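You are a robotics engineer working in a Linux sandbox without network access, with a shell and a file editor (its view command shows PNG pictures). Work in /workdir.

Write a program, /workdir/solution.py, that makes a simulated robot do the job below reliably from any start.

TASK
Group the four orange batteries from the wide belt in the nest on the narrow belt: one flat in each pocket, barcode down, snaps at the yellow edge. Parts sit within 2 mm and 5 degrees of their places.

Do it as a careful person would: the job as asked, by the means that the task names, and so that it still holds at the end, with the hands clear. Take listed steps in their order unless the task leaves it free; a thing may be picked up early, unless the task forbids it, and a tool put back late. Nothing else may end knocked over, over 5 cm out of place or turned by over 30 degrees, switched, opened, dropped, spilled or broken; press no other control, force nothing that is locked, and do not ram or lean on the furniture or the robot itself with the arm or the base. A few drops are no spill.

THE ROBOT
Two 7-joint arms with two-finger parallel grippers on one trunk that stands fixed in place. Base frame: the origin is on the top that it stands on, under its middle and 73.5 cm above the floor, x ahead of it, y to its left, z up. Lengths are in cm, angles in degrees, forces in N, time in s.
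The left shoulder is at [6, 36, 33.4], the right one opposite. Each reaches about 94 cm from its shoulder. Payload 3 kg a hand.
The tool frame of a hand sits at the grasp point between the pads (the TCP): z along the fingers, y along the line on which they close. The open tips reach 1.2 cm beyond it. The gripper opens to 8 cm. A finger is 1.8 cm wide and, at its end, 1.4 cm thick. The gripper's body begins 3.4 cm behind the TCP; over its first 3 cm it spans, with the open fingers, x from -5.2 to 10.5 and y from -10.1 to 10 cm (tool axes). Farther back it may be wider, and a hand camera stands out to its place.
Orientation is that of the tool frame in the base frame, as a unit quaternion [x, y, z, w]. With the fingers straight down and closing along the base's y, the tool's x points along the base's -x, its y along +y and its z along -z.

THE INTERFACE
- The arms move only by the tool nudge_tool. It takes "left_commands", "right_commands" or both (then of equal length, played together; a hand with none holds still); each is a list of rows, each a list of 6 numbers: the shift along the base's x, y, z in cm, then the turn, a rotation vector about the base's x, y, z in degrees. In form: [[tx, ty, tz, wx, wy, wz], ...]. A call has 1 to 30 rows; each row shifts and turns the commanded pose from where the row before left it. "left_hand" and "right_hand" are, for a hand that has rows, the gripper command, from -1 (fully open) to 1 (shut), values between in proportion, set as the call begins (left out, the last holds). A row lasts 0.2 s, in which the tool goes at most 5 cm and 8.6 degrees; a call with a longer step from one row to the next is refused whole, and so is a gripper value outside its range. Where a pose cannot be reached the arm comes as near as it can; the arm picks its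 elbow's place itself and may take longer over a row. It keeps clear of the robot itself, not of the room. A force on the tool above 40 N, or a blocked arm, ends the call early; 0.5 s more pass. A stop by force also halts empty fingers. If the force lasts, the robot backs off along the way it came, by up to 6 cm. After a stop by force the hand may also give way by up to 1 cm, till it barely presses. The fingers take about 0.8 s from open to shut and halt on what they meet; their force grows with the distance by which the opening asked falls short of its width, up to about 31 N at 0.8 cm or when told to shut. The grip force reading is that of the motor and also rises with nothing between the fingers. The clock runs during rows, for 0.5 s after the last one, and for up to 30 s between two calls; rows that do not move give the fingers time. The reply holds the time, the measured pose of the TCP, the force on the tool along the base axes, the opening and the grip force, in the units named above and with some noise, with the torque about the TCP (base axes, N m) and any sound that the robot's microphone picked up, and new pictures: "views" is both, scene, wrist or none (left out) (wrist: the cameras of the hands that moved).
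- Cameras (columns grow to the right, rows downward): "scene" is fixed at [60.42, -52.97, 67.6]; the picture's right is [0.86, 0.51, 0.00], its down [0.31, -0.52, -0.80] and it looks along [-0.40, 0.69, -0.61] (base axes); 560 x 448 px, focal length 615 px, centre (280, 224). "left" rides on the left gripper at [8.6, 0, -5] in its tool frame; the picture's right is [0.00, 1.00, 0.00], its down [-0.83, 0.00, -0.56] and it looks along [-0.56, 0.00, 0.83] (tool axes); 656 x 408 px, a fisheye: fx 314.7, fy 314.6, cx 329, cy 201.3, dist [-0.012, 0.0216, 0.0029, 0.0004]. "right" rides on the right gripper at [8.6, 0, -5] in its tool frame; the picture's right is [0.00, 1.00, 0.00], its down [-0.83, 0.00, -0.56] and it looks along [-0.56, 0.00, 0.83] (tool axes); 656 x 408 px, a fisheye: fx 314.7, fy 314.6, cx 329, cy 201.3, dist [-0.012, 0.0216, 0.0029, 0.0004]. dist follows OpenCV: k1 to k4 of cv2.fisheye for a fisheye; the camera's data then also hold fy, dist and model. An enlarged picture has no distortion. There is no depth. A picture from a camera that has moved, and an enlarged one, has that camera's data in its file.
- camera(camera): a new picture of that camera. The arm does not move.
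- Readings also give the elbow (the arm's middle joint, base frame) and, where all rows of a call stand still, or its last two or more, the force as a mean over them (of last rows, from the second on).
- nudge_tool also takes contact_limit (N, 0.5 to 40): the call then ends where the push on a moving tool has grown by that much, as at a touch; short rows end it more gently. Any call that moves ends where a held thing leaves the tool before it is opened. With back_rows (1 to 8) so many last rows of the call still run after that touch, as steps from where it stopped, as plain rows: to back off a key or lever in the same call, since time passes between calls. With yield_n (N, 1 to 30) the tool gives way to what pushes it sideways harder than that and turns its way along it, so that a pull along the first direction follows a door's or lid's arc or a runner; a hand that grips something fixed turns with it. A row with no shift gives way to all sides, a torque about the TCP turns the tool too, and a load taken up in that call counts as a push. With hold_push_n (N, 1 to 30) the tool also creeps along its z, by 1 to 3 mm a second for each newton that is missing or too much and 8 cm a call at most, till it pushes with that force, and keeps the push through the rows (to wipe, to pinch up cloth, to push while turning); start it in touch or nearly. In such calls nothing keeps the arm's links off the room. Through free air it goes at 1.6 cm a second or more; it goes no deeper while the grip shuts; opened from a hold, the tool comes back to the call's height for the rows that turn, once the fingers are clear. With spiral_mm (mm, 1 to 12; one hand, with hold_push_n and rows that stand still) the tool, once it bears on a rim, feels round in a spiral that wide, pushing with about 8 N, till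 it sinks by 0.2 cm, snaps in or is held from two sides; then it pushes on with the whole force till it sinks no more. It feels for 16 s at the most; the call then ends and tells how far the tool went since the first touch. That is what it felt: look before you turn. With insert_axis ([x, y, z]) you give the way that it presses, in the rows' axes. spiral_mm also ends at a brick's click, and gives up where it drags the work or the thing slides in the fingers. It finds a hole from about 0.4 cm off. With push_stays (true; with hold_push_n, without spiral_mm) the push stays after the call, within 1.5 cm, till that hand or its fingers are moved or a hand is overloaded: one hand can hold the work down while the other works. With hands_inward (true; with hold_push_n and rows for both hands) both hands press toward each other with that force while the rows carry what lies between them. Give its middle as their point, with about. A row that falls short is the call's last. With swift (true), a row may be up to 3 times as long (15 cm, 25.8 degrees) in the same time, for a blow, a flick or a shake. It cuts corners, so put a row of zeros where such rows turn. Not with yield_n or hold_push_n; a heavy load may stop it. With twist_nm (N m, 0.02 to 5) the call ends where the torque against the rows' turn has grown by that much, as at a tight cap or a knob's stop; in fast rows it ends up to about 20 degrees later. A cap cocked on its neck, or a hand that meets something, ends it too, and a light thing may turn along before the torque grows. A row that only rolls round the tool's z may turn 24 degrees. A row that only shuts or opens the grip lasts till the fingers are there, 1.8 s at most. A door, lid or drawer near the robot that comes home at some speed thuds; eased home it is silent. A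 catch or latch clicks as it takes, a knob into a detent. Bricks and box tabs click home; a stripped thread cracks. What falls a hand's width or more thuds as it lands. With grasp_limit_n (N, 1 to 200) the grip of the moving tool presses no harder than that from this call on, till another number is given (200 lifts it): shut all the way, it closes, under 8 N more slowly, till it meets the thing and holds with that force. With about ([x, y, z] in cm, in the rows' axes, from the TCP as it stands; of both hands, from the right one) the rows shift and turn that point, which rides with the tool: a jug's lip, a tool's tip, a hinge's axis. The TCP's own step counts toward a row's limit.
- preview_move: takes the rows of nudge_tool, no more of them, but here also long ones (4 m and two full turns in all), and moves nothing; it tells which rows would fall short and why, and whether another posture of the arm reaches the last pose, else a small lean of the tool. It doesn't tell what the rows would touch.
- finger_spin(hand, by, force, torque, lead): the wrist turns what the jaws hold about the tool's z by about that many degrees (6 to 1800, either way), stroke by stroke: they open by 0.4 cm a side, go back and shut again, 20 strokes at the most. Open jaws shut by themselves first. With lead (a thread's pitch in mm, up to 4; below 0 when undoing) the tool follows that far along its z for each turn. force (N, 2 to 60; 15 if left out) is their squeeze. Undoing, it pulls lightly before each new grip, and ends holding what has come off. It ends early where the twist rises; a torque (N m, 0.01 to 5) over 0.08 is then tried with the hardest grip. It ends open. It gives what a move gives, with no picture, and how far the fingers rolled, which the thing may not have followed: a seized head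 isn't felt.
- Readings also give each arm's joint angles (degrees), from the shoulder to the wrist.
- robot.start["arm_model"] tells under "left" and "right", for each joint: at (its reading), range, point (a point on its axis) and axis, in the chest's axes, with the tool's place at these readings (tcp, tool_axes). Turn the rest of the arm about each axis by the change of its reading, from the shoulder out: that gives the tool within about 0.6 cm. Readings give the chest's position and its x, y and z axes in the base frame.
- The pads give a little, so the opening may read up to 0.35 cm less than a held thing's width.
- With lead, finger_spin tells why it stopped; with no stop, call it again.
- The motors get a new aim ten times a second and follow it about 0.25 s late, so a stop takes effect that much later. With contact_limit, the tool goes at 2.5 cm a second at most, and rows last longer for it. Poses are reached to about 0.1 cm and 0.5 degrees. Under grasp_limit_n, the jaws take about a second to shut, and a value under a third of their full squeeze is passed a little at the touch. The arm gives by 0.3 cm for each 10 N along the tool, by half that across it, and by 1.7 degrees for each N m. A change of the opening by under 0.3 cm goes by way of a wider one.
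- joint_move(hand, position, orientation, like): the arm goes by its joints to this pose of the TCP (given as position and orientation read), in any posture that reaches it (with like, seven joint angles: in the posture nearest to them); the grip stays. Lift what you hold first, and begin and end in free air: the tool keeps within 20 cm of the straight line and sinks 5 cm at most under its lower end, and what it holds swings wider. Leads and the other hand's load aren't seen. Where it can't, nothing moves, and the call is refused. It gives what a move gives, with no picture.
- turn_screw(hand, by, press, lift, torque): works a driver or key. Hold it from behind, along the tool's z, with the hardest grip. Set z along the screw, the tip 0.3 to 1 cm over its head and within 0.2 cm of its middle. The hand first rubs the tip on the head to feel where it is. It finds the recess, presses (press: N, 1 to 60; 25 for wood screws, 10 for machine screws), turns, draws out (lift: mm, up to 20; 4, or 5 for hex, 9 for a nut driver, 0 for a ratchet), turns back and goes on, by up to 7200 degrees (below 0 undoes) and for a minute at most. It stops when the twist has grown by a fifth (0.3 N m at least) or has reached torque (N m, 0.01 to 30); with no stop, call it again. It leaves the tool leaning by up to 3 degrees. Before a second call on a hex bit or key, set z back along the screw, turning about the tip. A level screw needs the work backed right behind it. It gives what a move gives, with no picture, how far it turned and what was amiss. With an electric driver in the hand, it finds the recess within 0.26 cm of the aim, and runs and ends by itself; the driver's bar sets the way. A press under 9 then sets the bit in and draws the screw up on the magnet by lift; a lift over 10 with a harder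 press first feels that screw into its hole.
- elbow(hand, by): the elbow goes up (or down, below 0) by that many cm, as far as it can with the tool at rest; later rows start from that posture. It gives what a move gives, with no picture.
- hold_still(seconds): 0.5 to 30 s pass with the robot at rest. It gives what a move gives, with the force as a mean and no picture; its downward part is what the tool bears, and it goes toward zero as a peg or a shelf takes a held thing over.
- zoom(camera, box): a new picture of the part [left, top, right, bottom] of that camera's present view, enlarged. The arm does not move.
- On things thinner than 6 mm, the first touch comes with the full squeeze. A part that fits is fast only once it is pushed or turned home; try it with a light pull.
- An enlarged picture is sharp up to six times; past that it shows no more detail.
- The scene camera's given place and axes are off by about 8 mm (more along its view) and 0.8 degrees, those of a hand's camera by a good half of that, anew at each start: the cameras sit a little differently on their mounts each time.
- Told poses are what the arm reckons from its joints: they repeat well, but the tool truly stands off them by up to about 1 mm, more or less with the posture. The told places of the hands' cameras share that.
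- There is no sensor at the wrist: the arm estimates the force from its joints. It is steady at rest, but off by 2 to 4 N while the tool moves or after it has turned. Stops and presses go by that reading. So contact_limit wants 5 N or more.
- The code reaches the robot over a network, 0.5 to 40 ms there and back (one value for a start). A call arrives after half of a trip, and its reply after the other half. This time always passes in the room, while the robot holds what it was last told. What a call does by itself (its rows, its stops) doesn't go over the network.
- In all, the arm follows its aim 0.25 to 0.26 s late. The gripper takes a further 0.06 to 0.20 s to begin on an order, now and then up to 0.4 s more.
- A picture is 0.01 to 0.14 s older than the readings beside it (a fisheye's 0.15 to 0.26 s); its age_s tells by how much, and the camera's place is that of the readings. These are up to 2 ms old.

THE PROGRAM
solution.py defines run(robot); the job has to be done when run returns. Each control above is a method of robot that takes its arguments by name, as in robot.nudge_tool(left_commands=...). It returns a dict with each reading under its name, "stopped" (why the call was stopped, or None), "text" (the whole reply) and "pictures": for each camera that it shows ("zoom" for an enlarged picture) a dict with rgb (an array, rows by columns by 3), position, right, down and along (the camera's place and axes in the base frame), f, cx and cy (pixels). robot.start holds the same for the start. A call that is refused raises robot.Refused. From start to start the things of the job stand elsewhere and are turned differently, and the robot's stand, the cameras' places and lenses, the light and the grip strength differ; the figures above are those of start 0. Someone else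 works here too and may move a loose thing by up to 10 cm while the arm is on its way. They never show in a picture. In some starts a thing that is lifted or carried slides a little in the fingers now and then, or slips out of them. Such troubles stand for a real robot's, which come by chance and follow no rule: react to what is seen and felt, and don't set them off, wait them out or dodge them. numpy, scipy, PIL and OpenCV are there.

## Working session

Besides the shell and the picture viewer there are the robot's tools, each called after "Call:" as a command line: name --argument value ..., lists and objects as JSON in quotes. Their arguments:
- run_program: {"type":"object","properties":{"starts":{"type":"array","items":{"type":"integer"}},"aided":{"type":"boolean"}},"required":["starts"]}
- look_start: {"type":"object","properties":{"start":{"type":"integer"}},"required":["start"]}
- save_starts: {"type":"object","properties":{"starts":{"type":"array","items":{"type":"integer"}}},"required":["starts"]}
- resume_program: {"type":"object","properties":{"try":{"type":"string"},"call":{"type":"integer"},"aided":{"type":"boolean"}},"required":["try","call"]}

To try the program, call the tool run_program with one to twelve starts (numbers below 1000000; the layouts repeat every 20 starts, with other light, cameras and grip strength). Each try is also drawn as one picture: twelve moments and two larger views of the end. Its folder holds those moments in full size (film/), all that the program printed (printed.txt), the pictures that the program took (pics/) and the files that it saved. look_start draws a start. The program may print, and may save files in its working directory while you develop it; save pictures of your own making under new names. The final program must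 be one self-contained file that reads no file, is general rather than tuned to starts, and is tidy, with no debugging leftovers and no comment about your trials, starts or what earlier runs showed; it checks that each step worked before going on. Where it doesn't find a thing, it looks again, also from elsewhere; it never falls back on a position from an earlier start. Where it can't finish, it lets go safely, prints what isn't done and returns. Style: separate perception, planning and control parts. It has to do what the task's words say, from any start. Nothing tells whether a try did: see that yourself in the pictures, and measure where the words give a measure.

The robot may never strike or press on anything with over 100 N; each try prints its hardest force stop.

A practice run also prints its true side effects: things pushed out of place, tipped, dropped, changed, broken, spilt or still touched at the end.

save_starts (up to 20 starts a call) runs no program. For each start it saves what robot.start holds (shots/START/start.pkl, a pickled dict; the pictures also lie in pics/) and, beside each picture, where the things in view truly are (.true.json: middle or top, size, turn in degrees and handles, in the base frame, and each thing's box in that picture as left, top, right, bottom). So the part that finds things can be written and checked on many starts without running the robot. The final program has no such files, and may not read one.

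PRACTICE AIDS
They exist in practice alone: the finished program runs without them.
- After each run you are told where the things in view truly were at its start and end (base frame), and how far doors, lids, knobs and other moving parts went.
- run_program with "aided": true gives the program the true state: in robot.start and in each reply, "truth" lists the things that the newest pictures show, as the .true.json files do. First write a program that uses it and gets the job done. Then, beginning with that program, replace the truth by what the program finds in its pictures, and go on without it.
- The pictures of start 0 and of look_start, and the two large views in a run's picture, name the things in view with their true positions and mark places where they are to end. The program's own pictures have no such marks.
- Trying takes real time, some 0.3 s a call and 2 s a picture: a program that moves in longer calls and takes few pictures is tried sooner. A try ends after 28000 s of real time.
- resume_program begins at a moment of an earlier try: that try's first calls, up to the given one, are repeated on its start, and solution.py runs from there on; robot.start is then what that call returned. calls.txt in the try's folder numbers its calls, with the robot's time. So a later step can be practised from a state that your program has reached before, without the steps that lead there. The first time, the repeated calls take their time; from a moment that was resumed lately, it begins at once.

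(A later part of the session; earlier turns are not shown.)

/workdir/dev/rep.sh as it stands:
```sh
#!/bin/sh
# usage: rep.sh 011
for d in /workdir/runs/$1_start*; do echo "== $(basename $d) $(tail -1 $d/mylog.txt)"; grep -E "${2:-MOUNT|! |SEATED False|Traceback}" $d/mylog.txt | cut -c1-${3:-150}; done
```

```bash
cd /workdir/dev; ./rep.sh 011 "MOUNT|! |SEATED|Traceback|PREVIEW|REFUSED"; grep -E "HELD|track_nest" ../runs/011_start0/mylog.txt | sed -E 's/\[<.*->//' | cut -c1-130 | head -40
```

```text
== 011_start0  158  190.8  END cpu 23.457640781
  15   16.3    MOUNT [-0.12 -0.05 -0.22] [-0.29  0.12 -0.11] [53.81 -0.48] [0.02 0.01]
  28   37.6   MOUNT [ 0.21 -0.01 -0.8 ] [ 0.08 -0.51 -0.6 ] [53.73 -0.35] [0.05 0.02]
  61   84.9    SEATED True 3 [-0.06 -0.02  0.09] [0.57 0.84 0.35] 1.0 0.75
  88  113.5    SEATED True 2 [-0.03 -0.04  0.12] [ 1.17 -1.28 -0.06] 1.0 0.79
 117  151.4    SEATED True 0 [-0.09  0.03  0.16] [ 1.59  1.83 -0.18] 1.0 0.71
 144  179.8    SEATED True 1 [-0.09 -0.03  0.17] [ 1.49  2.23 -0.04] 1.0 0.76
 147  181.4   SEATED True 0 [-0.1  -0.03  0.2 ] [ 1.44  2.47 -0.  ] 1.0 0.77
 150  183.1   SEATED True 1 [-0.09 -0.03  0.19] [ 1.47  2.08 -0.01] 1.0 0.76
 153  184.7   SEATED True 2 [-0.1  -0.01  0.18] [ 1.48  2.44 -0.15] 1.0 0.76
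 156  186.3   SEATED True 3 [-0.08  0.04  0.07] [ 1.01  0.98 -0.16] 1.0 0.75
== 011_start13  160  181.6  END cpu 22.989897087
  15   17.7    MOUNT [-0.01  0.08 -0.16] [-0.14 -0.05  0.34] [48.77  9.54] [0.03 0.01]
  28   39.5   MOUNT [0.13 0.08 1.46] [0.25 0.06 0.1 ] [48.79  9.44] [0.02 0.01]
  60   76.6    SEATED True 3 [-0.07  0.05  0.06] [ 0.49  0.15 -0.05] 1.0 0.79
  87  104.1    SEATED True 2 [ 0.04 -0.    0.04] [ 0.95 -0.68 -0.56] 1.0 0.73
  90  110.0    REFUSED joint_move it found no way there; nothing moved
 117  139.8    SEATED True 0 [0.   0.03 0.12] [ 0.88 -1.21 -0.08] 1.0 0.71
 146  169.7    SEATED True 1 [-0.07  0.02  0.17] [1.2  0.82 0.15] 1.0 0.77
 149  171.3   SEATED True 0 [ 0.02 -0.03  0.15] [ 1.3   1.27 -0.05] 1.0 0.75
 152  172.9   SEATED True 1 [-0.07  0.02  0.15] [1.11 0.84 0.16] 1.0 0.79
 155  174.5   SEATED True 2 [0.01 0.07 0.15] [ 1.22  0.62 -0.09] 1.0 0.73
 158  176.2   SEATED True 3 [-0.07  0.06  0.1 ] [ 0.79  0.04 -0.12] 1.0 0.72
== 011_start16  217  250.2  END cpu 27.853524089
  14   18.3    MOUNT [-0.26  0.1  -0.57] [ 0.15 -0.03 -0.05] [53.78  9.59] [0.03 0.03]
  27   40.2   MOUNT [ 0.47 -0.36  0.02] [-0.13 -0.09 -0.18] [53.72  9.55] [0.02 0.02]
  59   77.7    SEATED True 3 [-0.01  0.    0.09] [ 0.74 -0.35 -0.11] 1.0 0.85
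  70   90.9  ! pick Setback('a battery is no longer where it was')
  88  107.0  ! pick Setback('a battery slipped out of the fingers')
 121  146.3    SEATED True 0 [-0.02  0.07  0.08] [ 1.18  0.52 -0.01] 1.0 0.85
 148  174.4    SEATED True 1 [-0.01  0.07  0.09] [ 0.81  0.3  -0.09] 1.0 0.79
 150  177.0    REFUSED joint_move it found no way there; nothing moved
 203  237.6    SEATED True 2 [-0.01  0.05  0.12] [ 0.84 -1.04  0.09] 1.0 0.82
 206  239.6   SEATED True 0 [ 0.02 -0.04  0.13] [ 0.86 -1.53  0.06] 1.0 0.84
 209  241.3   SEATED True 1 [ 0.07 -0.04  0.15] [ 0.99 -1.17 -0.05] 1.0 0.84
 212  243.2   SEATED True 2 [-0.    0.05  0.12] [ 0.97 -1.28  0.09] 1.0 0.83
 215  244.9   SEATED True 3 [0.03 0.05 0.04] [ 0.68 -0.24 -0.04] 1.0 0.81
== 011_start2  199  247.3  END cpu 33.253335687
  14   17.7    MOUNT [ 0.22 -0.37 -0.04] [-0.26  0.05 -0.01] [53.78  9.46] [0.02 0.02]
  27   41.3   MOUNT [ 0.27 -0.56  0.96] [ 0.16 -0.03  0.11] [53.84  9.53] [0.01 0.02]
  60   88.2    SEATED True 3 [-0.06  0.04  0.13] [0.7  0.42 0.23] 1.0 0.74
  63   93.7    REFUSED joint_move it found no way there; nothing moved
  64   93.7    PREVIEW right hand would fall short: row 25, 26 (row 25: the arm would meet the other arm; short by 1.2 cm and 2.0 degrees; no clear po
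  65   93.7    PREVIEW right hand would fall short: row 16, 17, 18, 19, 20, 21, 22, 23, 24, 25, 26 (row 16: the arm would meet the robot's body; short
  67   98.5    PREVIEW right hand would fall short: row 14, 15 (row 14: the arm would meet the other arm; short by 1.0 cm and 0.0 degrees; no clear po
  68   98.5    REFUSED joint_move it found no way there; nothing moved
  68   98.5  ! approach Setback('found no way to a battery')
  94  128.9    SEATED True 0 [-0.03 -0.01  0.11] [ 0.62 -0.72  0.12] 1.0 0.79
  96  132.2    REFUSED joint_move it found no way there; nothing moved
 123  161.9    SEATED True 1 [-0.04  0.06  0.12] [ 0.69  0.37 -0.28] 1.0 0.76
 126  169.7    REFUSED joint_move it found no way there; nothing moved
 134  176.6   PREVIEW left hand would fall short: row 3, 4 (row 3: the arm would meet the robot's body; short by 1.8 cm and 0.0 degrees; another postu
 134  176.6  ! pick Setback('a battery is out of reach that way')
 185  235.8    SEATED True 2 [-0.1   0.02  0.14] [ 0.97  1.61 -0.11] 1.0 0.83
 188  237.7   SEATED True 0 [-0.11 -0.03  0.15] [ 0.97  1.94 -0.11] 1.0 0.83
 191  239.4   SEATED True 1 [-0.06 -0.03  0.18] [ 1.09  2.16 -0.21] 1.0 0.82
 194  241.0   SEATED True 2 [-0.1   0.02  0.17] [ 1.09  1.47 -0.18] 1.0 0.81
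 197  242.8   SEATED True 3 [-0.06  0.07  0.12] [0.8  0.6  0.03] 1.0 0.79
  48   66.1   HELD 3.3 hold [ 0.06 -0.1   1.15] 0.2 err [-27.72  -1.45   2.1 ] [  0.06  -0.69 122.14] 0.88
  52   74.9   HELD 5.5 hold [ 0.22 -0.18  1.23] 0.4 err [-0.17  0.07  2.07] [ 0.24 -0.16  0.52] 0.91
  52   74.9   track_nest  <[53.79 -0.34  0.  ] yaw 0.5 z[0. 0. 1.]> 0.2s
  54   76.7   HELD 5.5 hold [ 0.14 -0.15  1.14] 0.0 err [-0.03 -0.04  1.09] [0.4  0.19 0.25] 0.92
  54   76.7   track_nest  <[53.76 -0.37  0.  ] yaw 0.1 z[0. 0. 1.]> 0.2s
  56   80.2   HELD 3.3 hold [ 0.16 -0.15  1.16] -0.0 err [-0.04  0.01  0.  ] [0.11 0.12 0.12] 0.88
  61   84.9    track_nest  <[53.71 -0.31  0.  ] yaw -0.0 z[0. 0. 1.]> 0.2s
  76   99.3   HELD 3.3 hold [0.04 0.07 1.31] 0.3 err [-24.8   -2.01   2.  ] [ -0.05   0.57 103.74] 0.96
  79  103.7   HELD 5.5 hold [ 0.05 -0.03  1.2 ] -0.4 err [-0.02  0.08  2.2 ] [-0.1  -0.25  0.46] 0.88
  79  103.7   track_nest  <[53.73 -0.45  0.  ] yaw 0.1 z[0. 0. 1.]> 0.2s
  81  105.5   HELD 5.5 hold [0.03 0.   1.17] -0.2 err [-0.02  0.02  0.99] [-0.08 -0.19 -0.08] 0.89
  81  105.5   track_nest  <[53.74 -0.44  0.  ] yaw 0.1 z[0. 0. 1.]> 0.2s
  83  108.7   HELD 3.3 hold [0.05 0.   1.18] -0.2 err [-0.09 -0.08  0.04] [ 0.09 -0.1  -0.09] 0.86
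  88  113.5    track_nest  <[53.78 -0.33  0.  ] yaw 0.1 z[0. 0. 1.]> 0.2s
 104  132.4   HELD 3.3 hold [-0.06  0.05  1.2 ] -0.1 err [-26.69   5.55   2.06] [   0.19    0.03 -114.46] 0.94
 108  141.8   HELD 5.5 hold [-0.12  0.02  1.2 ] -0.0 err [ 0.08 -0.04  2.09] [-0.08 -0.32  0.31] 0.91
 108  141.8   track_nest  <[53.78 -0.5   0.  ] yaw 0.2 z[0. 0. 1.]> 0.2s
 110  143.6   HELD 5.5 hold [-0.08  0.03  1.26] -0.0 err [-0.05  0.04  0.98] [ 0.25 -0.2  -0.17] 0.91
 110  143.6   track_nest  <[53.76 -0.51  0.  ] yaw 0.3 z[0. 0. 1.]> 0.2s
 112  146.5   HELD 3.3 hold [-0.07  0.    1.22] 0.7 err [-0.05  0.08 -0.02] [ 0.13 -0.49 -0.16] 0.87
 117  151.4    track_nest  <[53.76 -0.45  0.  ] yaw 0.2 z[0. 0. 1.]> 0.2s
 132  165.0   HELD 3.3 hold [-0.04  0.07  1.23] 0.2 err [-32.88   8.39   2.05] [  0.22   0.03 117.43] 0.95
 135  170.1   HELD 5.5 hold [-0.04  0.02  1.28] 0.3 err [-0.01  0.02  2.08] [-0.46 -0.24  0.06] 0.91
 135  170.1   track_nest  <[53.83 -0.49  0.  ] yaw -0.0 z[0. 0. 1.]> 0.1s
 137  171.8   HELD 5.5 hold [0.02 0.04 1.26] 0.7 err [-0.13  0.06  0.98] [-0.04 -0.38  0.34] 0.9
 137  171.8   track_nest  <[53.8  -0.49  0.  ] yaw 0.2 z[0. 0. 1.]> 0.1s
 139  174.9   HELD 3.3 hold [0.   0.02 1.23] 0.4 err [-0.03 -0.05 -0.03] [-0.26 -0.06  0.03] 0.85
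 144  179.8    track_nest  <[53.8  -0.47  0.  ] yaw 0.2 z[0. 0. 1.]> 0.2s
 147  181.4   track_nest  <[53.78 -0.45  0.  ] yaw 0.2 z[0. 0. 1.]> 0.2s
 150  183.1   track_nest  <[53.73 -0.38  0.  ] yaw 0.2 z[0. 0. 1.]> 0.2s
 153  184.7   track_nest  <[53.78 -0.48  0.  ] yaw 0.2 z[0. 0. 1.]> 0.2s
 156  186.3   track_nest  <[53.81 -0.46  0.  ] yaw 0.2 z[0. 0. 1.]> 0.2s
```

```bash
cd /workdir/dev; awk '$1>=60 && $1<=96' ../runs/011_start16/mylog.txt | cut -c1-210
```

```text
  60   80.4  nudge l 4 [-0.    0.01  1.81  0.    0.    0.  ] at [50.16, 15.91, 13.99] miss [-0.08  0.07 -0.01] w 2.94 F [1.0, 2.0, 0.2] 
  61   83.3  travel [<[56. 46. 30.] yaw 180.0 z[-0.  0. -1.]>] -> True 0.0s
  61   83.3  > approach [<[28.98 11.86  0.85] yaw 27.5 z[ 0. -0.  1.]>, Grip(['right', 7.0, 3.0, 1.0, 1.0, 0.0, 1.0] open 4.2 at [0.  0.  1.2])]
  64   86.9    nudge r 1 [ 0.04  0.02 -2.43 -0.23 -0.06  0.19] at [28.98, 11.87, 11.51] miss [ 0.    0.01 -0.04] w 8.0 F [0.5, 0.1, 1.5] 
  64   86.9   travel [<[28.98 11.86 11.55] yaw -152.5 z[ 0. -0. -1.]>] -> True 0.0s
  65   88.1   nudge r 1 [0 0 0 0 0 0] at [28.98, 11.87, 11.52] miss [0.   0.   0.01] w 4.19 F [0.8, -0.1, 1.2] 
  67   88.1   locate_battery [[28.98 11.86  0.85]] -> <[28.93 11.89  0.85] yaw 27.4 z[0. 0. 1.]> 0.4s
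  67   88.1  > pick [<[28.93 11.89  0.85] yaw 27.4 z[0. 0. 1.]>, Grip(['right', 7.0, 3.0, 1.0, 1.0, 0.0, 1.0] open 4.2 at [0.  0.  1.2])]
  69   90.9   nudge r 3 [-0.05  0.02 -6.97  0.31  0.19 -0.35] at [28.97, 11.89, 4.61] miss [ 0.04 -0.    0.06] w 4.19 F [2.2, 1.8, 1.6] 
  70   90.9   follow_battery [<[28.93 11.89  0.85] yaw 27.4 z[0. 0. 1.]>] -> None 0.0s
  70   90.9  ! pick Setback('a battery is no longer where it was')
  70   90.9  > recover []
  71   92.9   nudge r 5 [ 0.   -0.01  6.39  0.    0.    0.  ] at [28.97, 11.91, 11.01] miss [-0.    0.03  0.01] w 4.19 F [1.8, 0.1, 0.9] 
  71   92.9   > look_around []
  73   94.1    nudge r 3 [-1.38 -0.71  6.41 -7.1  13.28  0.03] at [27.61, 11.16, 17.37] miss [ 0.02 -0.04 -0.05] w 4.19 F [1.5, 2.2, 1.4] 
  74   94.1    orange_spots [] -> [[26.28  4.8   1.3 ]] 0.0s
  75   94.1    locate_battery [[26.28  4.8   1.3 ]] -> <[26.33  4.81  0.85] yaw 28.0 z[0. 0. 1.]> 0.5s
  75   94.1    orange_spots [] -> [] 0.0s
  75   94.1  choose_grip [] -> [<[21.99 15.78  0.85] yaw -89.8 z[0. 0. 1.]>, Grip(['right', 5.0, 4.0, 1.0, -1.0, 0.0, 1.0] open 4.2 at [ 0.  -0.   1.2])] 0.3s
  75   94.1  > approach [<[21.99 15.78  0.85] yaw -89.8 z[0. 0. 1.]>, Grip(['right', 5.0, 4.0, 1.0, -1.0, 0.0, 1.0] open 4.2 at [ 0.  -0.   1.2])]
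  78   98.6    nudge r 1 [ 0.06  0.06 -2.43  0.32 -0.   -0.13] at [22.02, 15.87, 11.59] miss [0.03 0.09 0.04] w 4.19 F [0.9, 0.6, 4.4] 
  78   98.6   travel [<[21.99 15.78 11.55] yaw -89.8 z[ 0. -0. -1.]>] -> True 0.0s
  79   99.3   nudge r 1 [0 0 0 0 0 0] at [22.02, 15.81, 11.56] miss [ 0.   -0.06 -0.03] w 4.19 F [1.2, 0.1, 4.5] 
  81   99.3   locate_battery [[21.99 15.78  0.85]] -> <[21.86 15.82  0.85] yaw -90.1 z[-0.  0.  1.]> 0.4s
  81   99.3  > pick [<[21.86 15.82  0.85] yaw -90.1 z[-0.  0.  1.]>, Grip(['right', 5.0, 4.0, 1.0, -1.0, 0.0, 1.0] open 4.2 at [ 0.  -0.   1.2])]
  83  102.0   nudge r 3 [-0.16  0.01 -7.01 -0.32  0.16 -0.31] at [21.88, 15.88, 4.53] miss [ 0.02  0.06 -0.02] w 4.19 F [1.7, -0.1, 4.3] 
  84  102.0   follow_battery [<[21.86 15.82  0.85] yaw -90.1 z[-0.  0.  1.]>] -> <[21.85 15.86  0.85] yaw -90.1 z[-0.  0.  1.]> 0.0s
  85  104.0   nudge r 5 [-0.03 -0.02 -2.48 -0.08  0.08  0.21] at [21.86, 15.87, 2.0] miss [ 0.01  0.01 -0.05] w 4.19 F [-0.6, 1.4, 0.1] 
  86  104.0   follow_battery [<[21.85 15.86  0.85] yaw -90.1 z[-0.  0.  1.]>] -> <[21.84 15.85  0.85] yaw -90.0 z[-0.  0.  1.]> 0.0s
  87  105.6   nudge r 1 [0 0 0 0 0 0] at [21.85, 15.86, 2.02] miss [-0.01 -0.01  0.02] w 2.53 F [-0.7, 1.8, 0.1] 
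  88  107.0   nudge r 4 [0.01 0.   3.2  0.   0.   0.  ] at [21.86, 15.84, 5.24] miss [-0.   -0.02  0.02] w 0.0 F [-0.6, 1.2, 0.6] 
  88  107.0  ! pick Setback('a battery slipped out of the fingers')
  88  107.0  > recover []
  89  107.8   nudge r 3 [0 0 0 0 0 0] at [21.85, 15.85, 5.24] miss [-0.01  0.01  0.  ] w 0.0 F [-0.6, 0.9, 0.8] stopped in row 2 (right hand): the held thing left the tool; the commanded pose is now the
  90  109.5   nudge r 5 [0.01 0.   5.76 0.   0.   0.  ] at [21.85, 15.82, 11.01] miss [-0.01 -0.03  0.01] w 0.0 F [0.6, 1.2, 0.0] 
  90  109.5   > look_around []
  92  110.7    nudge r 3 [ -0.    -1.56   6.41 -14.92  -0.24   0.03] at [21.8, 14.27, 17.4] miss [-0.05  0.01 -0.02] w 0.0 F [-0.7, 0.5, 0.5] 
  93  110.7    orange_spots [] -> [[22.27 15.84  1.3 ]] 0.0s
  94  110.7    locate_battery [[22.27 15.84  1.3 ]] -> <[22.13 15.86  0.85] yaw -101.8 z[-0. -0.  1.]> 0.4s
  94  110.7    orange_spots [] -> [] 0.0s
  94  110.7  choose_grip [] -> [<[22.13 15.86  0.85] yaw -101.8 z[-0. -0.  1.]>, Grip(['right', 6.0, 4.0, 1.0, 1.0, 0.0, 1.0] open 4.2 at [-0.   0.   1.2])] 0.2s
  94  110.7  > approach [<[22.13 15.86  0.85] yaw -101.8 z[-0. -0.  1.]>, Grip(['right', 6.0, 4.0, 1.0, 1.0, 0.0, 1.0] open 4.2 at [-0.   0.   1.2])]
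```

View /workdir/runs/011_start16/film.png

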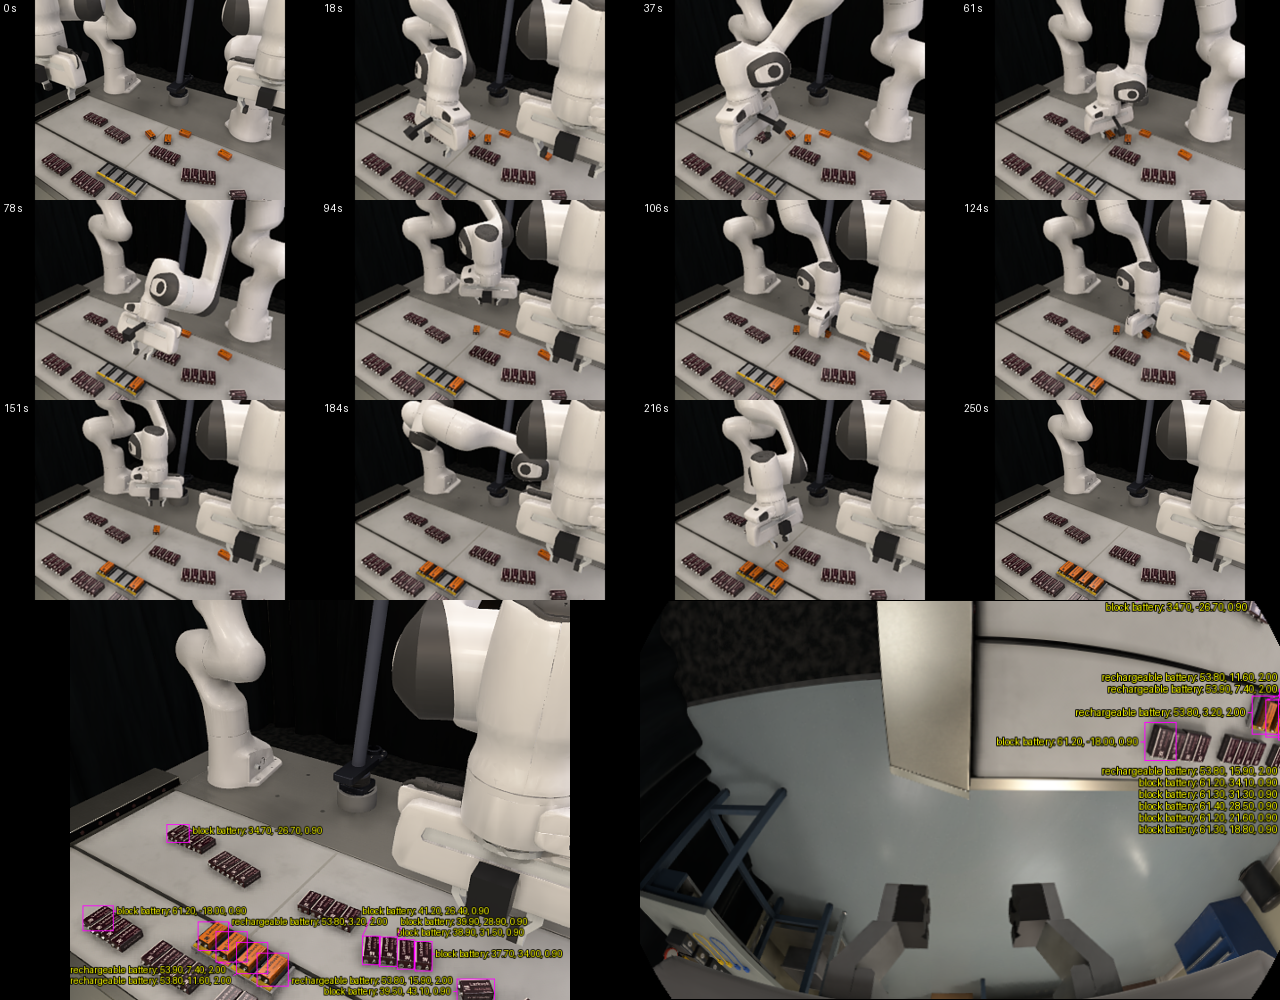

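Call:
run_program --starts '[21,23,24,25,26,27,28,29,30,31,32,34]' --aided true

```text
start 21: the program ran to its end; ended at 180 s after 156 calls; force stops 0; side effects: none; picture: runs/012_start21/film.png
truly, at the start (base frame, cm): rechargeable battery middle [36.8, 1.1, 0.9], turned 146.0 degrees; rechargeable battery middle [36.8, -20.4, 0.9], turned -101.0 degrees; rechargeable battery middle [31.1, 13.8, 0.9], turned 15.0 degrees; rechargeable battery middle [40.2, 12.7, 0.9], turned -30.0 degrees; block battery middle [49.9, 28.8, 0.9], turned 113.0 degrees; block battery middle [48.9, 31.5, 0.9], turned 115.0 degrees; block battery middle [51.2, 26.4, 0.9], turned 114.0 degrees; block battery middle [47.7, 34.0, 0.9], turned 114.0 degrees; block battery middle [71.2, 34.1, 0.9], turned 91.0 degrees; block battery middle [71.3, 31.3, 0.9], turned 91.0 degrees; block battery middle [71.3, 36.9, 0.9], turned 90.0 degrees; block battery middle [71.4, 28.5, 0.9], turned 91.0 degrees; block battery middle [49.5, 43.1, 0.9], turned 35.0 degrees; block battery middle [71.2, 21.6, 0.9], turned 91.0 degrees; block battery middle [71.0, 44.3, 0.9], turned 91.0 degrees; block battery middle [47.1, 19.8, 0.9], turned 93.0 degrees
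truly, at the end (base frame, cm): rechargeable battery middle [63.8, 15.9, 2.0], turned 90.0 degrees; rechargeable battery middle [63.8, 11.7, 2.0], turned 90.0 degrees; rechargeable battery middle [63.8, 3.2, 2.0], turned 90.0 degrees; rechargeable battery middle [63.8, 7.5, 2.0], turned 90.0 degrees; block battery middle [49.5, 43.1, 0.9], turned 35.0 degrees; block battery middle [50.0, 50.4, 0.9], turned 72.0 degrees; block battery middle [47.7, 34.0, 0.9], turned 114.0 degrees; block battery middle [71.0, 44.3, 0.9], turned 91.0 degrees; block battery middle [48.9, 31.5, 0.9], turned 115.0 degrees; block battery middle [71.3, 36.9, 0.9], turned 90.0 degrees; block battery middle [49.9, 28.8, 0.9], turned 113.0 degrees; block battery middle [71.2, 34.1, 0.9], turned 91.0 degrees; block battery middle [51.2, 26.4, 0.9], turned 114.0 degrees; block battery middle [71.3, 31.3, 0.9], turned 91.0 degrees; block battery middle [44.7, -26.7, 0.9], turned 90.0 degrees; block battery middle [71.4, 28.5, 0.9], turned 91.0 degrees
Done: all four batteries are seated in the nest.

start 23: the program ran to its end; ended at 217 s after 180 calls; force stops 0; side effects: none; picture: runs/012_start23/film.png
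truly, at the start (base frame, cm): rechargeable battery middle [33.1, -10.3, 0.9], turned -120.0 degrees; rechargeable battery middle [34.0, 27.9, 0.9], turned -111.0 degrees; rechargeable battery middle [33.9, 20.2, 0.9], turned -58.0 degrees; rechargeable battery middle [25.7, 26.1, 0.9], turned 84.0 degrees; block battery middle [45.0, 50.4, 0.9], turned 72.0 degrees; block battery middle [44.5, 43.1, 0.9], turned 35.0 degrees; block battery middle [45.8, 55.3, 0.9], turned 80.0 degrees; block battery middle [42.9, -3.0, 0.9], turned 84.0 degrees; block battery middle [42.5, -5.8, 0.9], turned 84.0 degrees; block battery middle [42.3, -8.6, 0.9], turned 85.0 degrees; block battery middle [41.5, 61.7, 0.9], turned 125.0 degrees; block battery middle [42.0, -11.4, 0.9], turned 84.0 degrees; block battery middle [42.7, 34.0, 0.9], turned 114.0 degrees; block battery middle [66.1, -2.4, 0.9], turned 90.0 degrees; block battery middle [66.5, -9.6, 0.9], turned 90.0 degrees; block battery middle [66.3, 0.4, 0.9], turned 90.0 degrees
truly, at the end (base frame, cm): rechargeable battery middle [58.8, 15.8, 2.0], turned 90.0 degrees; rechargeable battery middle [58.8, 11.6, 2.0], turned 90.0 degrees; rechargeable battery middle [58.7, 3.1, 2.0], turned 90.0 degrees; rechargeable battery middle [58.7, 7.3, 2.0], turned 90.0 degrees; block battery middle [44.5, 43.1, 0.9], turned 35.0 degrees; block battery middle [45.0, 50.4, 0.9], turned 72.0 degrees; block battery middle [66.3, 36.9, 0.9], turned 90.0 degrees; block battery middle [45.8, 55.3, 0.9], turned 80.0 degrees; block battery middle [66.2, 34.1, 0.9], turned 91.0 degrees; block battery middle [66.3, 31.3, 0.9], turned 91.0 degrees; block battery middle [42.7, 34.0, 0.9], turned 114.0 degrees; block battery middle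 [43.9, 31.5, 0.9], turned 115.0 degrees; block battery middle [66.4, 28.5, 0.9], turned 91.0 degrees; block battery middle [44.9, 28.8, 0.9], turned 113.0 degrees; block battery middle [41.5, 61.7, 0.9], turned 125.0 degrees; block battery middle [46.2, 26.4, 0.9], turned 114.0 degrees
Setback: a battery is no longer where it was.
Done: all four batteries are seated in the nest.

start 24: the program ran to its end; ended at 183 s after 155 calls; force stops 0; side effects: none; picture: runs/012_start24/film.png
truly, at the start (base frame, cm): rechargeable battery middle [28.3, -18.9, 0.9], turned -47.0 degrees; rechargeable battery middle [26.1, 17.6, 0.9], turned -5.0 degrees; rechargeable battery middle [34.3, -5.6, 0.9], turned -173.0 degrees; rechargeable battery middle [25.3, -0.9, 0.9], turned 77.0 degrees; block battery middle [61.2, 24.1, 0.9], turned 91.0 degrees; block battery middle [61.3, 26.9, 0.9], turned 90.0 degrees; block battery middle [61.3, 21.3, 0.9], turned 91.0 degrees; block battery middle [61.4, 18.5, 0.9], turned 91.0 degrees; block battery middle [61.2, -28.0, 0.9], turned 89.0 degrees; block battery middle [61.5, -25.2, 0.9], turned 90.0 degrees; block battery middle [61.0, 34.3, 0.9], turned 91.0 degrees; block battery middle [61.4, -22.4, 0.9], turned 90.0 degrees; block battery middle [61.5, -19.6, 0.9], turned 90.0 degrees; block battery middle [61.1, 37.1, 0.9], turned 90.0 degrees; block battery middle [61.2, 11.6, 0.9], turned 91.0 degrees; block battery middle [61.1, 39.9, 0.9], turned 92.0 degrees
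truly, at the end (base frame, cm): rechargeable battery middle [53.8, -2.4, 2.0], turned 90.0 degrees; rechargeable battery middle [53.8, -6.6, 2.0], turned 90.0 degrees; rechargeable battery middle [53.8, 5.9, 2.0], turned 90.0 degrees; rechargeable battery middle [53.9, 1.7, 2.0], turned 90.0 degrees; block battery middle [61.0, 42.7, 0.9], turned 91.0 degrees; block battery middle [61.1, 39.9, 0.9], turned 92.0 degrees; block battery middle [61.1, 37.1, 0.9], turned 90.0 degrees; block battery middle [61.0, 34.3, 0.9], turned 91.0 degrees; block battery middle [40.8, 45.3, 0.9], turned 80.0 degrees; block battery middle [40.0, 40.4, 0.9], turned 72.0 degrees; block battery middle [61.2, -28.0, 0.9], turned 89.0 degrees; block battery middle [61.3, 26.9, 0.9], turned 90.0 degrees; block battery middle [36.5, 51.7, 0.9], turned 125.0 degrees; block battery middle [39.5, 33.1, 0.9], turned 35.0 degrees; block battery middle [61.5, -25.2, 0.9], turned 90.0 degrees; block battery middle [61.2, 24.1, 0.9], turned 91.0 degrees
Done: all four batteries are seated in the nest.

start 25: the program ran to its end; ended at 218 s after 183 calls; force stops 0; side effects: none; picture: runs/012_start25/film.png
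truly, at the start (base frame, cm): rechargeable battery middle [31.9, -30.4, 0.9], turned 18.0 degrees; rechargeable battery middle [37.0, -19.7, 0.9], turned -77.0 degrees; rechargeable battery middle [39.9, -10.7, 0.9], turned -161.0 degrees; rechargeable battery middle [38.7, 21.4, 0.9], turned 163.0 degrees; block battery middle [44.7, -38.3, 0.9], turned 90.0 degrees; block battery middle [44.8, -41.1, 0.9], turned 90.0 degrees; block battery middle [47.0, -31.3, 0.9], turned 84.0 degrees; block battery middle [44.8, -43.9, 0.9], turned 90.0 degrees; block battery middle [47.3, -28.6, 0.9], turned 85.0 degrees; block battery middle [44.7, -46.7, 0.9], turned 90.0 degrees; block battery middle [47.5, -25.8, 0.9], turned 84.0 degrees; block battery middle [47.9, -23.0, 0.9], turned 84.0 degrees; block battery middle [51.2, 6.4, 0.9], turned 114.0 degrees; block battery middle [49.9, 8.9, 0.9], turned 113.0 degrees; block battery middle [48.9, 11.5, 0.9], turned 115.0 degrees; block battery middle [47.7, 14.0, 0.9], turned 114.0 degrees
truly, at the end (base frame, cm): rechargeable battery middle [63.7, -8.2, 2.0], turned 90.0 degrees; rechargeable battery middle [63.7, -4.0, 2.0], turned 90.0 degrees; rechargeable battery middle [63.7, -12.4, 2.0], turned 90.0 degrees; rechargeable battery middle [63.8, -16.7, 2.0], turned 90.0 degrees; block battery middle [48.2, 45.7, 0.9], turned 40.0 degrees; block battery middle [46.5, 41.7, 0.9], turned 125.0 degrees; block battery middle [44.7, -46.7, 0.9], turned 90.0 degrees; block battery middle [44.8, -43.9, 0.9], turned 90.0 degrees; block battery middle [50.8, 35.4, 0.9], turned 80.0 degrees; block battery middle [44.8, -41.1, 0.9], turned 90.0 degrees; block battery middle [44.7, -38.3, 0.9], turned 90.0 degrees; block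 battery middle [70.8, 43.1, 0.9], turned 88.0 degrees; block battery middle [70.7, 40.3, 0.9], turned 89.0 degrees; block battery middle [50.0, 30.4, 0.9], turned 72.0 degrees; block battery middle [71.2, -38.0, 0.9], turned 89.0 degrees; block battery middle [47.0, -31.3, 0.9], turned 84.0 degrees
Setback: the fingers have no room beside a battery.
Setback: a battery is no longer where it was.
Done: all four batteries are seated in the nest.

start 26: the program ran to its end; ended at 265 s after 239 calls; force stops 0; side effects: none; picture: runs/012_start26/film.png
truly, at the start (base frame, cm): rechargeable battery middle [39.7, 5.3, 0.9], turned 163.0 degrees; rechargeable battery middle [37.4, -14.5, 0.9], turned -67.0 degrees; rechargeable battery middle [41.2, -3.2, 0.9], turned 10.0 degrees; rechargeable battery middle [36.2, 23.4, 0.9], turned 69.0 degrees; block battery middle [47.3, -13.6, 0.9], turned 85.0 degrees; block battery middle [47.5, -10.8, 0.9], turned 84.0 degrees; block battery middle [47.0, -16.4, 0.9], turned 84.0 degrees; block battery middle [47.9, -8.0, 0.9], turned 84.0 degrees; block battery middle [47.7, 29.0, 0.9], turned 114.0 degrees; block battery middle [48.9, 26.5, 0.9], turned 115.0 degrees; block battery middle [49.5, 38.1, 0.9], turned 35.0 degrees; block battery middle [49.9, 23.8, 0.9], turned 113.0 degrees; block battery middle [51.2, 21.4, 0.9], turned 114.0 degrees; block battery middle [44.7, -23.3, 0.9], turned 90.0 degrees; block battery middle [71.5, -14.6, 0.9], turned 90.0 degrees; block battery middle [71.4, -17.4, 0.9], turned 90.0 degrees
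truly, at the end (base frame, cm): rechargeable battery middle [63.8, 10.9, 2.0], turned 90.0 degrees; rechargeable battery middle [63.9, 6.7, 2.0], turned 90.0 degrees; rechargeable battery middle [63.8, 2.4, 2.0], turned 90.0 degrees; rechargeable battery middle [63.8, -1.8, 2.0], turned 90.0 degrees; block battery middle [50.0, 45.4, 0.9], turned 72.0 degrees; block battery middle [50.8, 50.3, 0.9], turned 80.0 degrees; block battery middle [49.5, 38.1, 0.9], turned 35.0 degrees; block battery middle [46.5, 56.7, 0.9], turned 125.0 degrees; block battery middle [71.1, 42.1, 0.9], turned 90.0 degrees; block battery middle [71.0, 39.3, 0.9], turned 91.0 degrees; block battery middle [44.7, -31.7, 0.9], turned 90.0 degrees; block battery middle [47.7, 29.0, 0.9], turned 114.0 degrees; block battery middle [44.8, -28.9, 0.9], turned 90.0 degrees; block battery middle [71.3, 31.9, 0.9], turned 90.0 degrees; block battery middle [48.9, 26.5, 0.9], turned 115.0 degrees; block battery middle [71.2, 29.1, 0.9], turned 91.0 degrees
Setback: a battery slipped out of the fingers.
Setback: a battery slipped out of the fingers.
Setback: a battery slipped out of the fingers.
Setback: no battery shows between the fingers.
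Setback: a battery lies otherwise than before.
Done: all four batteries are seated in the nest.

start 27: the program ran to its end; ended at 227 s after 188 calls; force stops 0; side effects: none; picture: runs/012_start27/film.png
truly, at the start (base frame, cm): rechargeable battery middle [40.3, -2.3, 0.9], turned 130.0 degrees; rechargeable battery middle [34.4, -24.3, 0.9], turned 100.0 degrees; rechargeable battery middle [36.3, 22.7, 0.9], turned -16.0 degrees; rechargeable battery middle [33.6, 9.9, 0.9], turned 44.0 degrees; block battery middle [51.2, 21.4, 0.9], turned 114.0 degrees; block battery middle [49.9, 23.8, 0.9], turned 113.0 degrees; block battery middle [48.9, 26.5, 0.9], turned 115.0 degrees; block battery middle [47.7, 29.0, 0.9], turned 114.0 degrees; block battery middle [71.4, 23.5, 0.9], turned 91.0 degrees; block battery middle [71.3, 26.3, 0.9], turned 91.0 degrees; block battery middle [71.2, 29.1, 0.9], turned 91.0 degrees; block battery middle [71.2, 16.6, 0.9], turned 91.0 degrees; block battery middle [47.1, 14.8, 0.9], turned 93.0 degrees; block battery middle [71.3, 31.9, 0.9], turned 90.0 degrees; block battery middle [71.3, 13.8, 0.9], turned 92.0 degrees; block battery middle [47.2, 12.0, 0.9], turned 93.0 degrees
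truly, at the end (base frame, cm): rechargeable battery middle [63.8, 6.6, 2.0], turned 90.0 degrees; rechargeable battery middle [63.8, 10.9, 2.0], turned 90.0 degrees; rechargeable battery middle [63.8, -1.8, 2.0], turned 90.0 degrees; rechargeable battery middle [63.8, 2.4, 2.0], turned 90.0 degrees; block battery middle [50.0, 45.4, 0.9], turned 72.0 degrees; block battery middle [50.8, 50.3, 0.9], turned 80.0 degrees; block battery middle [49.5, 38.1, 0.9], turned 35.0 degrees; block battery middle [46.5, 56.7, 0.9], turned 125.0 degrees; block battery middle [71.1, 42.1, 0.9], turned 90.0 degrees; block battery middle [71.0, 39.3, 0.9], turned 91.0 degrees; block battery middle [48.2, 60.7, 0.9], turned 40.0 degrees; block battery middle [44.7, -31.7, 0.9], turned 90.0 degrees; block battery middle [53.8, 64.3, 0.9], turned 95.0 degrees; block battery middle [47.7, 29.0, 0.9], turned 114.0 degrees; block battery middle [44.8, -28.9, 0.9], turned 90.0 degrees; block battery middle [71.3, 31.9, 0.9], turned 90.0 degrees
Setback: a battery slipped out of the fingers.
Setback: the fingers have no room beside a battery.
Done: all four batteries are seated in the nest.

start 28: the program ran to its end; ended at 200 s after 183 calls; force stops 0; side effects: none; picture: runs/012_start28/film.png
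truly, at the start (base frame, cm): rechargeable battery middle [38.1, -15.5, 0.9], turned 16.0 degrees; rechargeable battery middle [37.9, 8.7, 0.9], turned 65.0 degrees; rechargeable battery middle [32.1, -4.2, 0.9], turned 134.0 degrees; rechargeable battery middle [39.4, 24.6, 0.9], turned 73.0 degrees; block battery middle [71.4, -17.4, 0.9], turned 90.0 degrees; block battery middle [71.5, -14.6, 0.9], turned 90.0 degrees; block battery middle [71.5, -20.2, 0.9], turned 90.0 degrees; block battery middle [71.2, -23.0, 0.9], turned 89.0 degrees; block battery middle [71.1, -7.4, 0.9], turned 90.0 degrees; block battery middle [47.3, -13.6, 0.9], turned 85.0 degrees; block battery middle [47.0, -16.4, 0.9], turned 84.0 degrees; block battery middle [47.5, -10.8, 0.9], turned 84.0 degrees; block battery middle [47.9, -8.0, 0.9], turned 84.0 degrees; block battery middle [71.3, -4.6, 0.9], turned 90.0 degrees; block battery middle [49.5, 38.1, 0.9], turned 35.0 degrees; block battery middle [47.7, 29.0, 0.9], turned 114.0 degrees
truly, at the end (base frame, cm): rechargeable battery middle [63.8, 6.6, 2.0], turned 90.0 degrees; rechargeable battery middle [63.8, 2.4, 2.0], turned 90.0 degrees; rechargeable battery middle [63.8, 10.8, 2.0], turned 90.0 degrees; rechargeable battery middle [63.8, -1.9, 2.0], turned 90.0 degrees; block battery middle [50.0, 45.4, 0.9], turned 72.0 degrees; block battery middle [50.8, 50.3, 0.9], turned 80.0 degrees; block battery middle [49.5, 38.1, 0.9], turned 35.0 degrees; block battery middle [46.5, 56.7, 0.9], turned 125.0 degrees; block battery middle [71.1, 42.1, 0.9], turned 90.0 degrees; block battery middle [71.0, 39.3, 0.9], turned 91.0 degrees; block battery middle [44.7, -31.7, 0.9], turned 90.0 degrees; block battery middle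 [47.7, 29.0, 0.9], turned 114.0 degrees; block battery middle [44.8, -28.9, 0.9], turned 90.0 degrees; block battery middle [71.3, 31.9, 0.9], turned 90.0 degrees; block battery middle [48.9, 26.5, 0.9], turned 115.0 degrees; block battery middle [71.2, 29.1, 0.9], turned 91.0 degrees
Setback: a battery slipped out of the fingers.
Done: all four batteries are seated in the nest.

start 29: the program ran to its end; ended at 213 s after 184 calls; force stops 0; side effects: none; picture: runs/012_start29/film.png
truly, at the start (base frame, cm): rechargeable battery middle [37.2, -31.2, 0.9], turned 88.0 degrees; rechargeable battery middle [34.4, 0.4, 0.9], turned 18.0 degrees; rechargeable battery middle [41.0, -8.4, 0.9], turned 101.0 degrees; rechargeable battery middle [36.7, 9.7, 0.9], turned -110.0 degrees; block battery middle [47.0, -26.4, 0.9], turned 84.0 degrees; block battery middle [47.3, -23.6, 0.9], turned 85.0 degrees; block battery middle [44.7, -33.3, 0.9], turned 90.0 degrees; block battery middle [47.5, -20.8, 0.9], turned 84.0 degrees; block battery middle [44.8, -36.1, 0.9], turned 90.0 degrees; block battery middle [47.9, -18.0, 0.9], turned 84.0 degrees; block battery middle [44.8, -38.9, 0.9], turned 90.0 degrees; block battery middle [44.7, -41.7, 0.9], turned 90.0 degrees; block battery middle [71.4, 13.5, 0.9], turned 91.0 degrees; block battery middle [71.3, 16.3, 0.9], turned 91.0 degrees; block battery middle [71.2, 6.6, 0.9], turned 91.0 degrees; block battery middle [71.4, -27.4, 0.9], turned 90.0 degrees
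truly, at the end (base frame, cm): rechargeable battery middle [63.7, -7.5, 2.0], turned 90.0 degrees; rechargeable battery middle [63.7, -11.8, 2.0], turned 90.0 degrees; rechargeable battery middle [63.7, 0.9, 2.0], turned 90.0 degrees; rechargeable battery middle [63.7, -3.3, 2.0], turned 90.0 degrees; block battery middle [44.7, -41.7, 0.9], turned 90.0 degrees; block battery middle [44.8, -38.9, 0.9], turned 90.0 degrees; block battery middle [70.7, 45.3, 0.9], turned 89.0 degrees; block battery middle [44.8, -36.1, 0.9], turned 90.0 degrees; block battery middle [44.7, -33.3, 0.9], turned 90.0 degrees; block battery middle [71.0, 37.7, 0.9], turned 91.0 degrees; block battery middle [71.1, 34.9, 0.9], turned 92.0 degrees; block battery middle [71.2, -33.0, 0.9], turned 89.0 degrees; block battery middle [71.1, 32.1, 0.9], turned 90.0 degrees; block battery middle [47.0, -26.4, 0.9], turned 84.0 degrees; block battery middle [71.5, -30.2, 0.9], turned 90.0 degrees; block battery middle [71.0, 29.3, 0.9], turned 91.0 degrees
Setback: a battery slipped out of the fingers.
Done: all four batteries are seated in the nest.

start 30: the program ran to its end; ended at 204 s after 176 calls; force stops 0; side effects: none; picture: runs/012_start30/film.png
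truly, at the start (base frame, cm): rechargeable battery middle [26.5, -13.7, 0.9], turned -131.0 degrees; rechargeable battery middle [30.1, 2.2, 0.9], turned 40.0 degrees; rechargeable battery middle [25.7, 9.9, 0.9], turned 120.0 degrees; rechargeable battery middle [21.6, -1.0, 0.9], turned 24.0 degrees; block battery middle [61.4, -22.4, 0.9], turned 90.0 degrees; block battery middle [61.5, -19.6, 0.9], turned 90.0 degrees; block battery middle [61.5, -25.2, 0.9], turned 90.0 degrees; block battery middle [61.2, -28.0, 0.9], turned 89.0 degrees; block battery middle [61.1, -12.4, 0.9], turned 90.0 degrees; block battery middle [61.3, -9.6, 0.9], turned 90.0 degrees; block battery middle [61.2, 24.1, 0.9], turned 91.0 degrees; block battery middle [61.3, 26.9, 0.9], turned 90.0 degrees; block battery middle [61.3, 21.3, 0.9], turned 91.0 degrees; block battery middle [61.4, 18.5, 0.9], turned 91.0 degrees; block battery middle [61.3, -6.8, 0.9], turned 91.0 degrees; block battery middle [61.0, 34.3, 0.9], turned 91.0 degrees
truly, at the end (base frame, cm): rechargeable battery middle [53.8, 5.9, 2.0], turned 90.0 degrees; rechargeable battery middle [53.8, -2.6, 2.0], turned 90.0 degrees; rechargeable battery middle [53.8, -6.8, 2.0], turned 90.0 degrees; rechargeable battery middle [53.8, 1.7, 2.0], turned 90.0 degrees; block battery middle [61.0, 42.7, 0.9], turned 91.0 degrees; block battery middle [60.7, 50.3, 0.9], turned 89.0 degrees; block battery middle [61.1, 39.9, 0.9], turned 92.0 degrees; block battery middle [61.1, 37.1, 0.9], turned 90.0 degrees; block battery middle [61.0, 34.3, 0.9], turned 91.0 degrees; block battery middle [40.8, 45.3, 0.9], turned 80.0 degrees; block battery middle [40.0, 40.4, 0.9], turned 72.0 degrees; block battery middle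 [61.2, -28.0, 0.9], turned 89.0 degrees; block battery middle [61.3, 26.9, 0.9], turned 90.0 degrees; block battery middle [38.2, 55.7, 0.9], turned 40.0 degrees; block battery middle [36.5, 51.7, 0.9], turned 125.0 degrees; block battery middle [39.5, 33.1, 0.9], turned 35.0 degrees
Setback: a battery is no longer where it was.
Setback: a battery lies otherwise than before.
Done: all four batteries are seated in the nest.

start 31: the program ran to its end; ended at 238 s after 218 calls; force stops 0; side effects: none; picture: runs/012_start31/film.png
truly, at the start (base frame, cm): rechargeable battery middle [38.4, -28.8, 0.9], turned -171.0 degrees; rechargeable battery middle [38.2, 9.3, 0.9], turned 86.0 degrees; rechargeable battery middle [40.3, 26.4, 0.9], turned -158.0 degrees; rechargeable battery middle [37.1, 16.9, 0.9], turned -132.0 degrees; block battery middle [49.5, 28.1, 0.9], turned 35.0 degrees; block battery middle [50.0, 35.4, 0.9], turned 72.0 degrees; block battery middle [50.8, 40.3, 0.9], turned 80.0 degrees; block battery middle [47.7, 19.0, 0.9], turned 114.0 degrees; block battery middle [48.9, 16.5, 0.9], turned 115.0 degrees; block battery middle [71.4, -27.4, 0.9], turned 90.0 degrees; block battery middle [71.5, -24.6, 0.9], turned 90.0 degrees; block battery middle [71.5, -30.2, 0.9], turned 90.0 degrees; block battery middle [47.3, -23.6, 0.9], turned 85.0 degrees; block battery middle [47.0, -26.4, 0.9], turned 84.0 degrees; block battery middle [47.5, -20.8, 0.9], turned 84.0 degrees; block battery middle [49.9, 13.8, 0.9], turned 113.0 degrees
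truly, at the end (base frame, cm): rechargeable battery middle [63.8, -3.3, 2.0], turned 90.0 degrees; rechargeable battery middle [63.8, 0.9, 2.0], turned 90.0 degrees; rechargeable battery middle [63.8, -7.5, 2.0], turned 90.0 degrees; rechargeable battery middle [63.8, -11.8, 2.0], turned 90.0 degrees; block battery middle [50.8, 40.3, 0.9], turned 80.0 degrees; block battery middle [46.5, 46.7, 0.9], turned 125.0 degrees; block battery middle [44.7, -41.7, 0.9], turned 90.0 degrees; block battery middle [50.0, 35.4, 0.9], turned 72.0 degrees; block battery middle [44.8, -38.9, 0.9], turned 90.0 degrees; block battery middle [44.8, -36.1, 0.9], turned 90.0 degrees; block battery middle [44.7, -33.3, 0.9], turned 90.0 degrees; block battery middle [71.0, 37.7, 0.9], turned 91.0 degrees; block battery middle [71.1, 34.9, 0.9], turned 92.0 degrees; block battery middle [49.5, 28.1, 0.9], turned 35.0 degrees; block battery middle [71.2, -33.0, 0.9], turned 89.0 degrees; block battery middle [71.1, 32.1, 0.9], turned 90.0 degrees
Setback: a battery slipped out of the fingers.
Setback: a battery slipped out of the fingers.
Setback: a battery slipped out of the fingers.
Done: all four batteries are seated in the nest.

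start 32: the program ran to its end; ended at 204 s after 174 calls; force stops 0; side effects: none; picture: runs/012_start32/film.png
truly, at the start (base frame, cm): rechargeable battery middle [21.9, -11.7, 0.9], turned 20.0 degrees; rechargeable battery middle [20.0, 0.0, 0.9], turned -89.0 degrees; rechargeable battery middle [25.6, 12.2, 0.9], turned 25.0 degrees; rechargeable battery middle [21.1, 22.3, 0.9], turned -91.0 degrees; block battery middle [56.0, 39.3, 0.9], turned 91.0 degrees; block battery middle [56.1, 42.1, 0.9], turned 90.0 degrees; block battery middle [56.1, 44.9, 0.9], turned 92.0 degrees; block battery middle [56.3, 31.9, 0.9], turned 90.0 degrees; block battery middle [56.0, 47.7, 0.9], turned 91.0 degrees; block battery middle [56.2, 29.1, 0.9], turned 91.0 degrees; block battery middle [56.3, 26.3, 0.9], turned 91.0 degrees; block battery middle [56.4, 23.5, 0.9], turned 91.0 degrees; block battery middle [55.7, 55.3, 0.9], turned 89.0 degrees; block battery middle [56.1, -7.4, 0.9], turned 90.0 degrees; block battery middle [56.3, -4.6, 0.9], turned 90.0 degrees; block battery middle [56.3, -1.8, 0.9], turned 91.0 degrees
truly, at the end (base frame, cm): rechargeable battery middle [48.8, 10.9, 2.0], turned 90.0 degrees; rechargeable battery middle [48.8, 6.7, 2.0], turned 90.0 degrees; rechargeable battery middle [48.8, 2.5, 2.0], turned 90.0 degrees; rechargeable battery middle [48.9, -1.8, 2.0], turned 90.0 degrees; block battery middle [56.3, 26.3, 0.9], turned 91.0 degrees; block battery middle [35.8, 50.3, 0.9], turned 80.0 degrees; block battery middle [35.0, 45.4, 0.9], turned 72.0 degrees; block battery middle [56.4, 23.5, 0.9], turned 91.0 degrees; block battery middle [34.5, 38.1, 0.9], turned 35.0 degrees; block battery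 middle [56.2, -23.0, 0.9], turned 89.0 degrees; block battery middle [56.5, -20.2, 0.9], turned 90.0 degrees; block battery middle [31.5, 56.7, 0.9], turned 125.0 degrees; block battery middle [33.2, 60.7, 0.9], turned 40.0 degrees; block battery middle [56.4, -17.4, 0.9], turned 90.0 degrees; block battery middle [32.7, 29.0, 0.9], turned 114.0 degrees; block battery middle [56.2, 16.6, 0.9], turned 91.0 degrees
Setback: a battery is no longer where it was.
Done: all four batteries are seated in the nest.

start 34: the program ran to its end; ended at 237 s after 199 calls; force stops 0; side effects: none; picture: runs/012_start34/film.png
truly, at the start (base frame, cm): rechargeable battery middle [40.4, -11.0, 0.9], turned -22.0 degrees; rechargeable battery middle [28.8, -21.2, 0.9], turned -146.0 degrees; rechargeable battery middle [25.8, 16.3, 0.9], turned 127.0 degrees; rechargeable battery middle [31.1, -5.5, 0.9], turned 46.0 degrees; block battery middle [66.4, 13.5, 0.9], turned 91.0 degrees; block battery middle [66.3, 16.3, 0.9], turned 91.0 degrees; block battery middle [66.2, 19.1, 0.9], turned 91.0 degrees; block battery middle [66.2, 6.6, 0.9], turned 91.0 degrees; block battery middle [66.3, 21.9, 0.9], turned 90.0 degrees; block battery middle [66.3, 3.8, 0.9], turned 92.0 degrees; block battery middle [46.2, 11.4, 0.9], turned 114.0 degrees; block battery middle [44.9, 13.8, 0.9], turned 113.0 degrees; block battery middle [66.2, 1.0, 0.9], turned 91.0 degrees; block battery middle [43.9, 16.5, 0.9], turned 115.0 degrees; block battery middle [42.7, 19.0, 0.9], turned 114.0 degrees; block battery middle [66.4, -1.8, 0.9], turned 91.0 degrees
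truly, at the end (base frame, cm): rechargeable battery middle [58.8, -3.3, 2.0], turned 90.0 degrees; rechargeable battery middle [58.8, -7.6, 2.0], turned 90.0 degrees; rechargeable battery middle [58.8, -11.8, 2.0], turned 90.0 degrees; rechargeable battery middle [58.8, 0.9, 2.0], turned 90.0 degrees; block battery middle [65.7, 45.3, 0.9], turned 89.0 degrees; block battery middle [65.8, 48.1, 0.9], turned 88.0 degrees; block battery middle [65.8, 50.9, 0.9], turned 88.0 degrees; block battery middle [48.8, 54.3, 0.9], turned 95.0 degrees; block battery middle [45.8, 40.3, 0.9], turned 80.0 degrees; block battery middle [66.0, 53.7, 0.9], turned 89.0 degrees; block battery middle [66.0, 37.7, 0.9], turned 91.0 degrees; block battery middle [66.1, 34.9, 0.9], turned 92.0 degrees; block battery middle [45.0, 35.4, 0.9], turned 72.0 degrees; block battery middle [66.2, -33.0, 0.9], turned 89.0 degrees; block battery middle [39.7, -41.7, 0.9], turned 90.0 degrees; block battery middle [44.0, 58.1, 0.9], turned 55.0 degrees
Setback: the fingers have no room beside a battery.
Setback: the fingers have no room beside a battery.
Done: all four batteries are seated in the nest.
```

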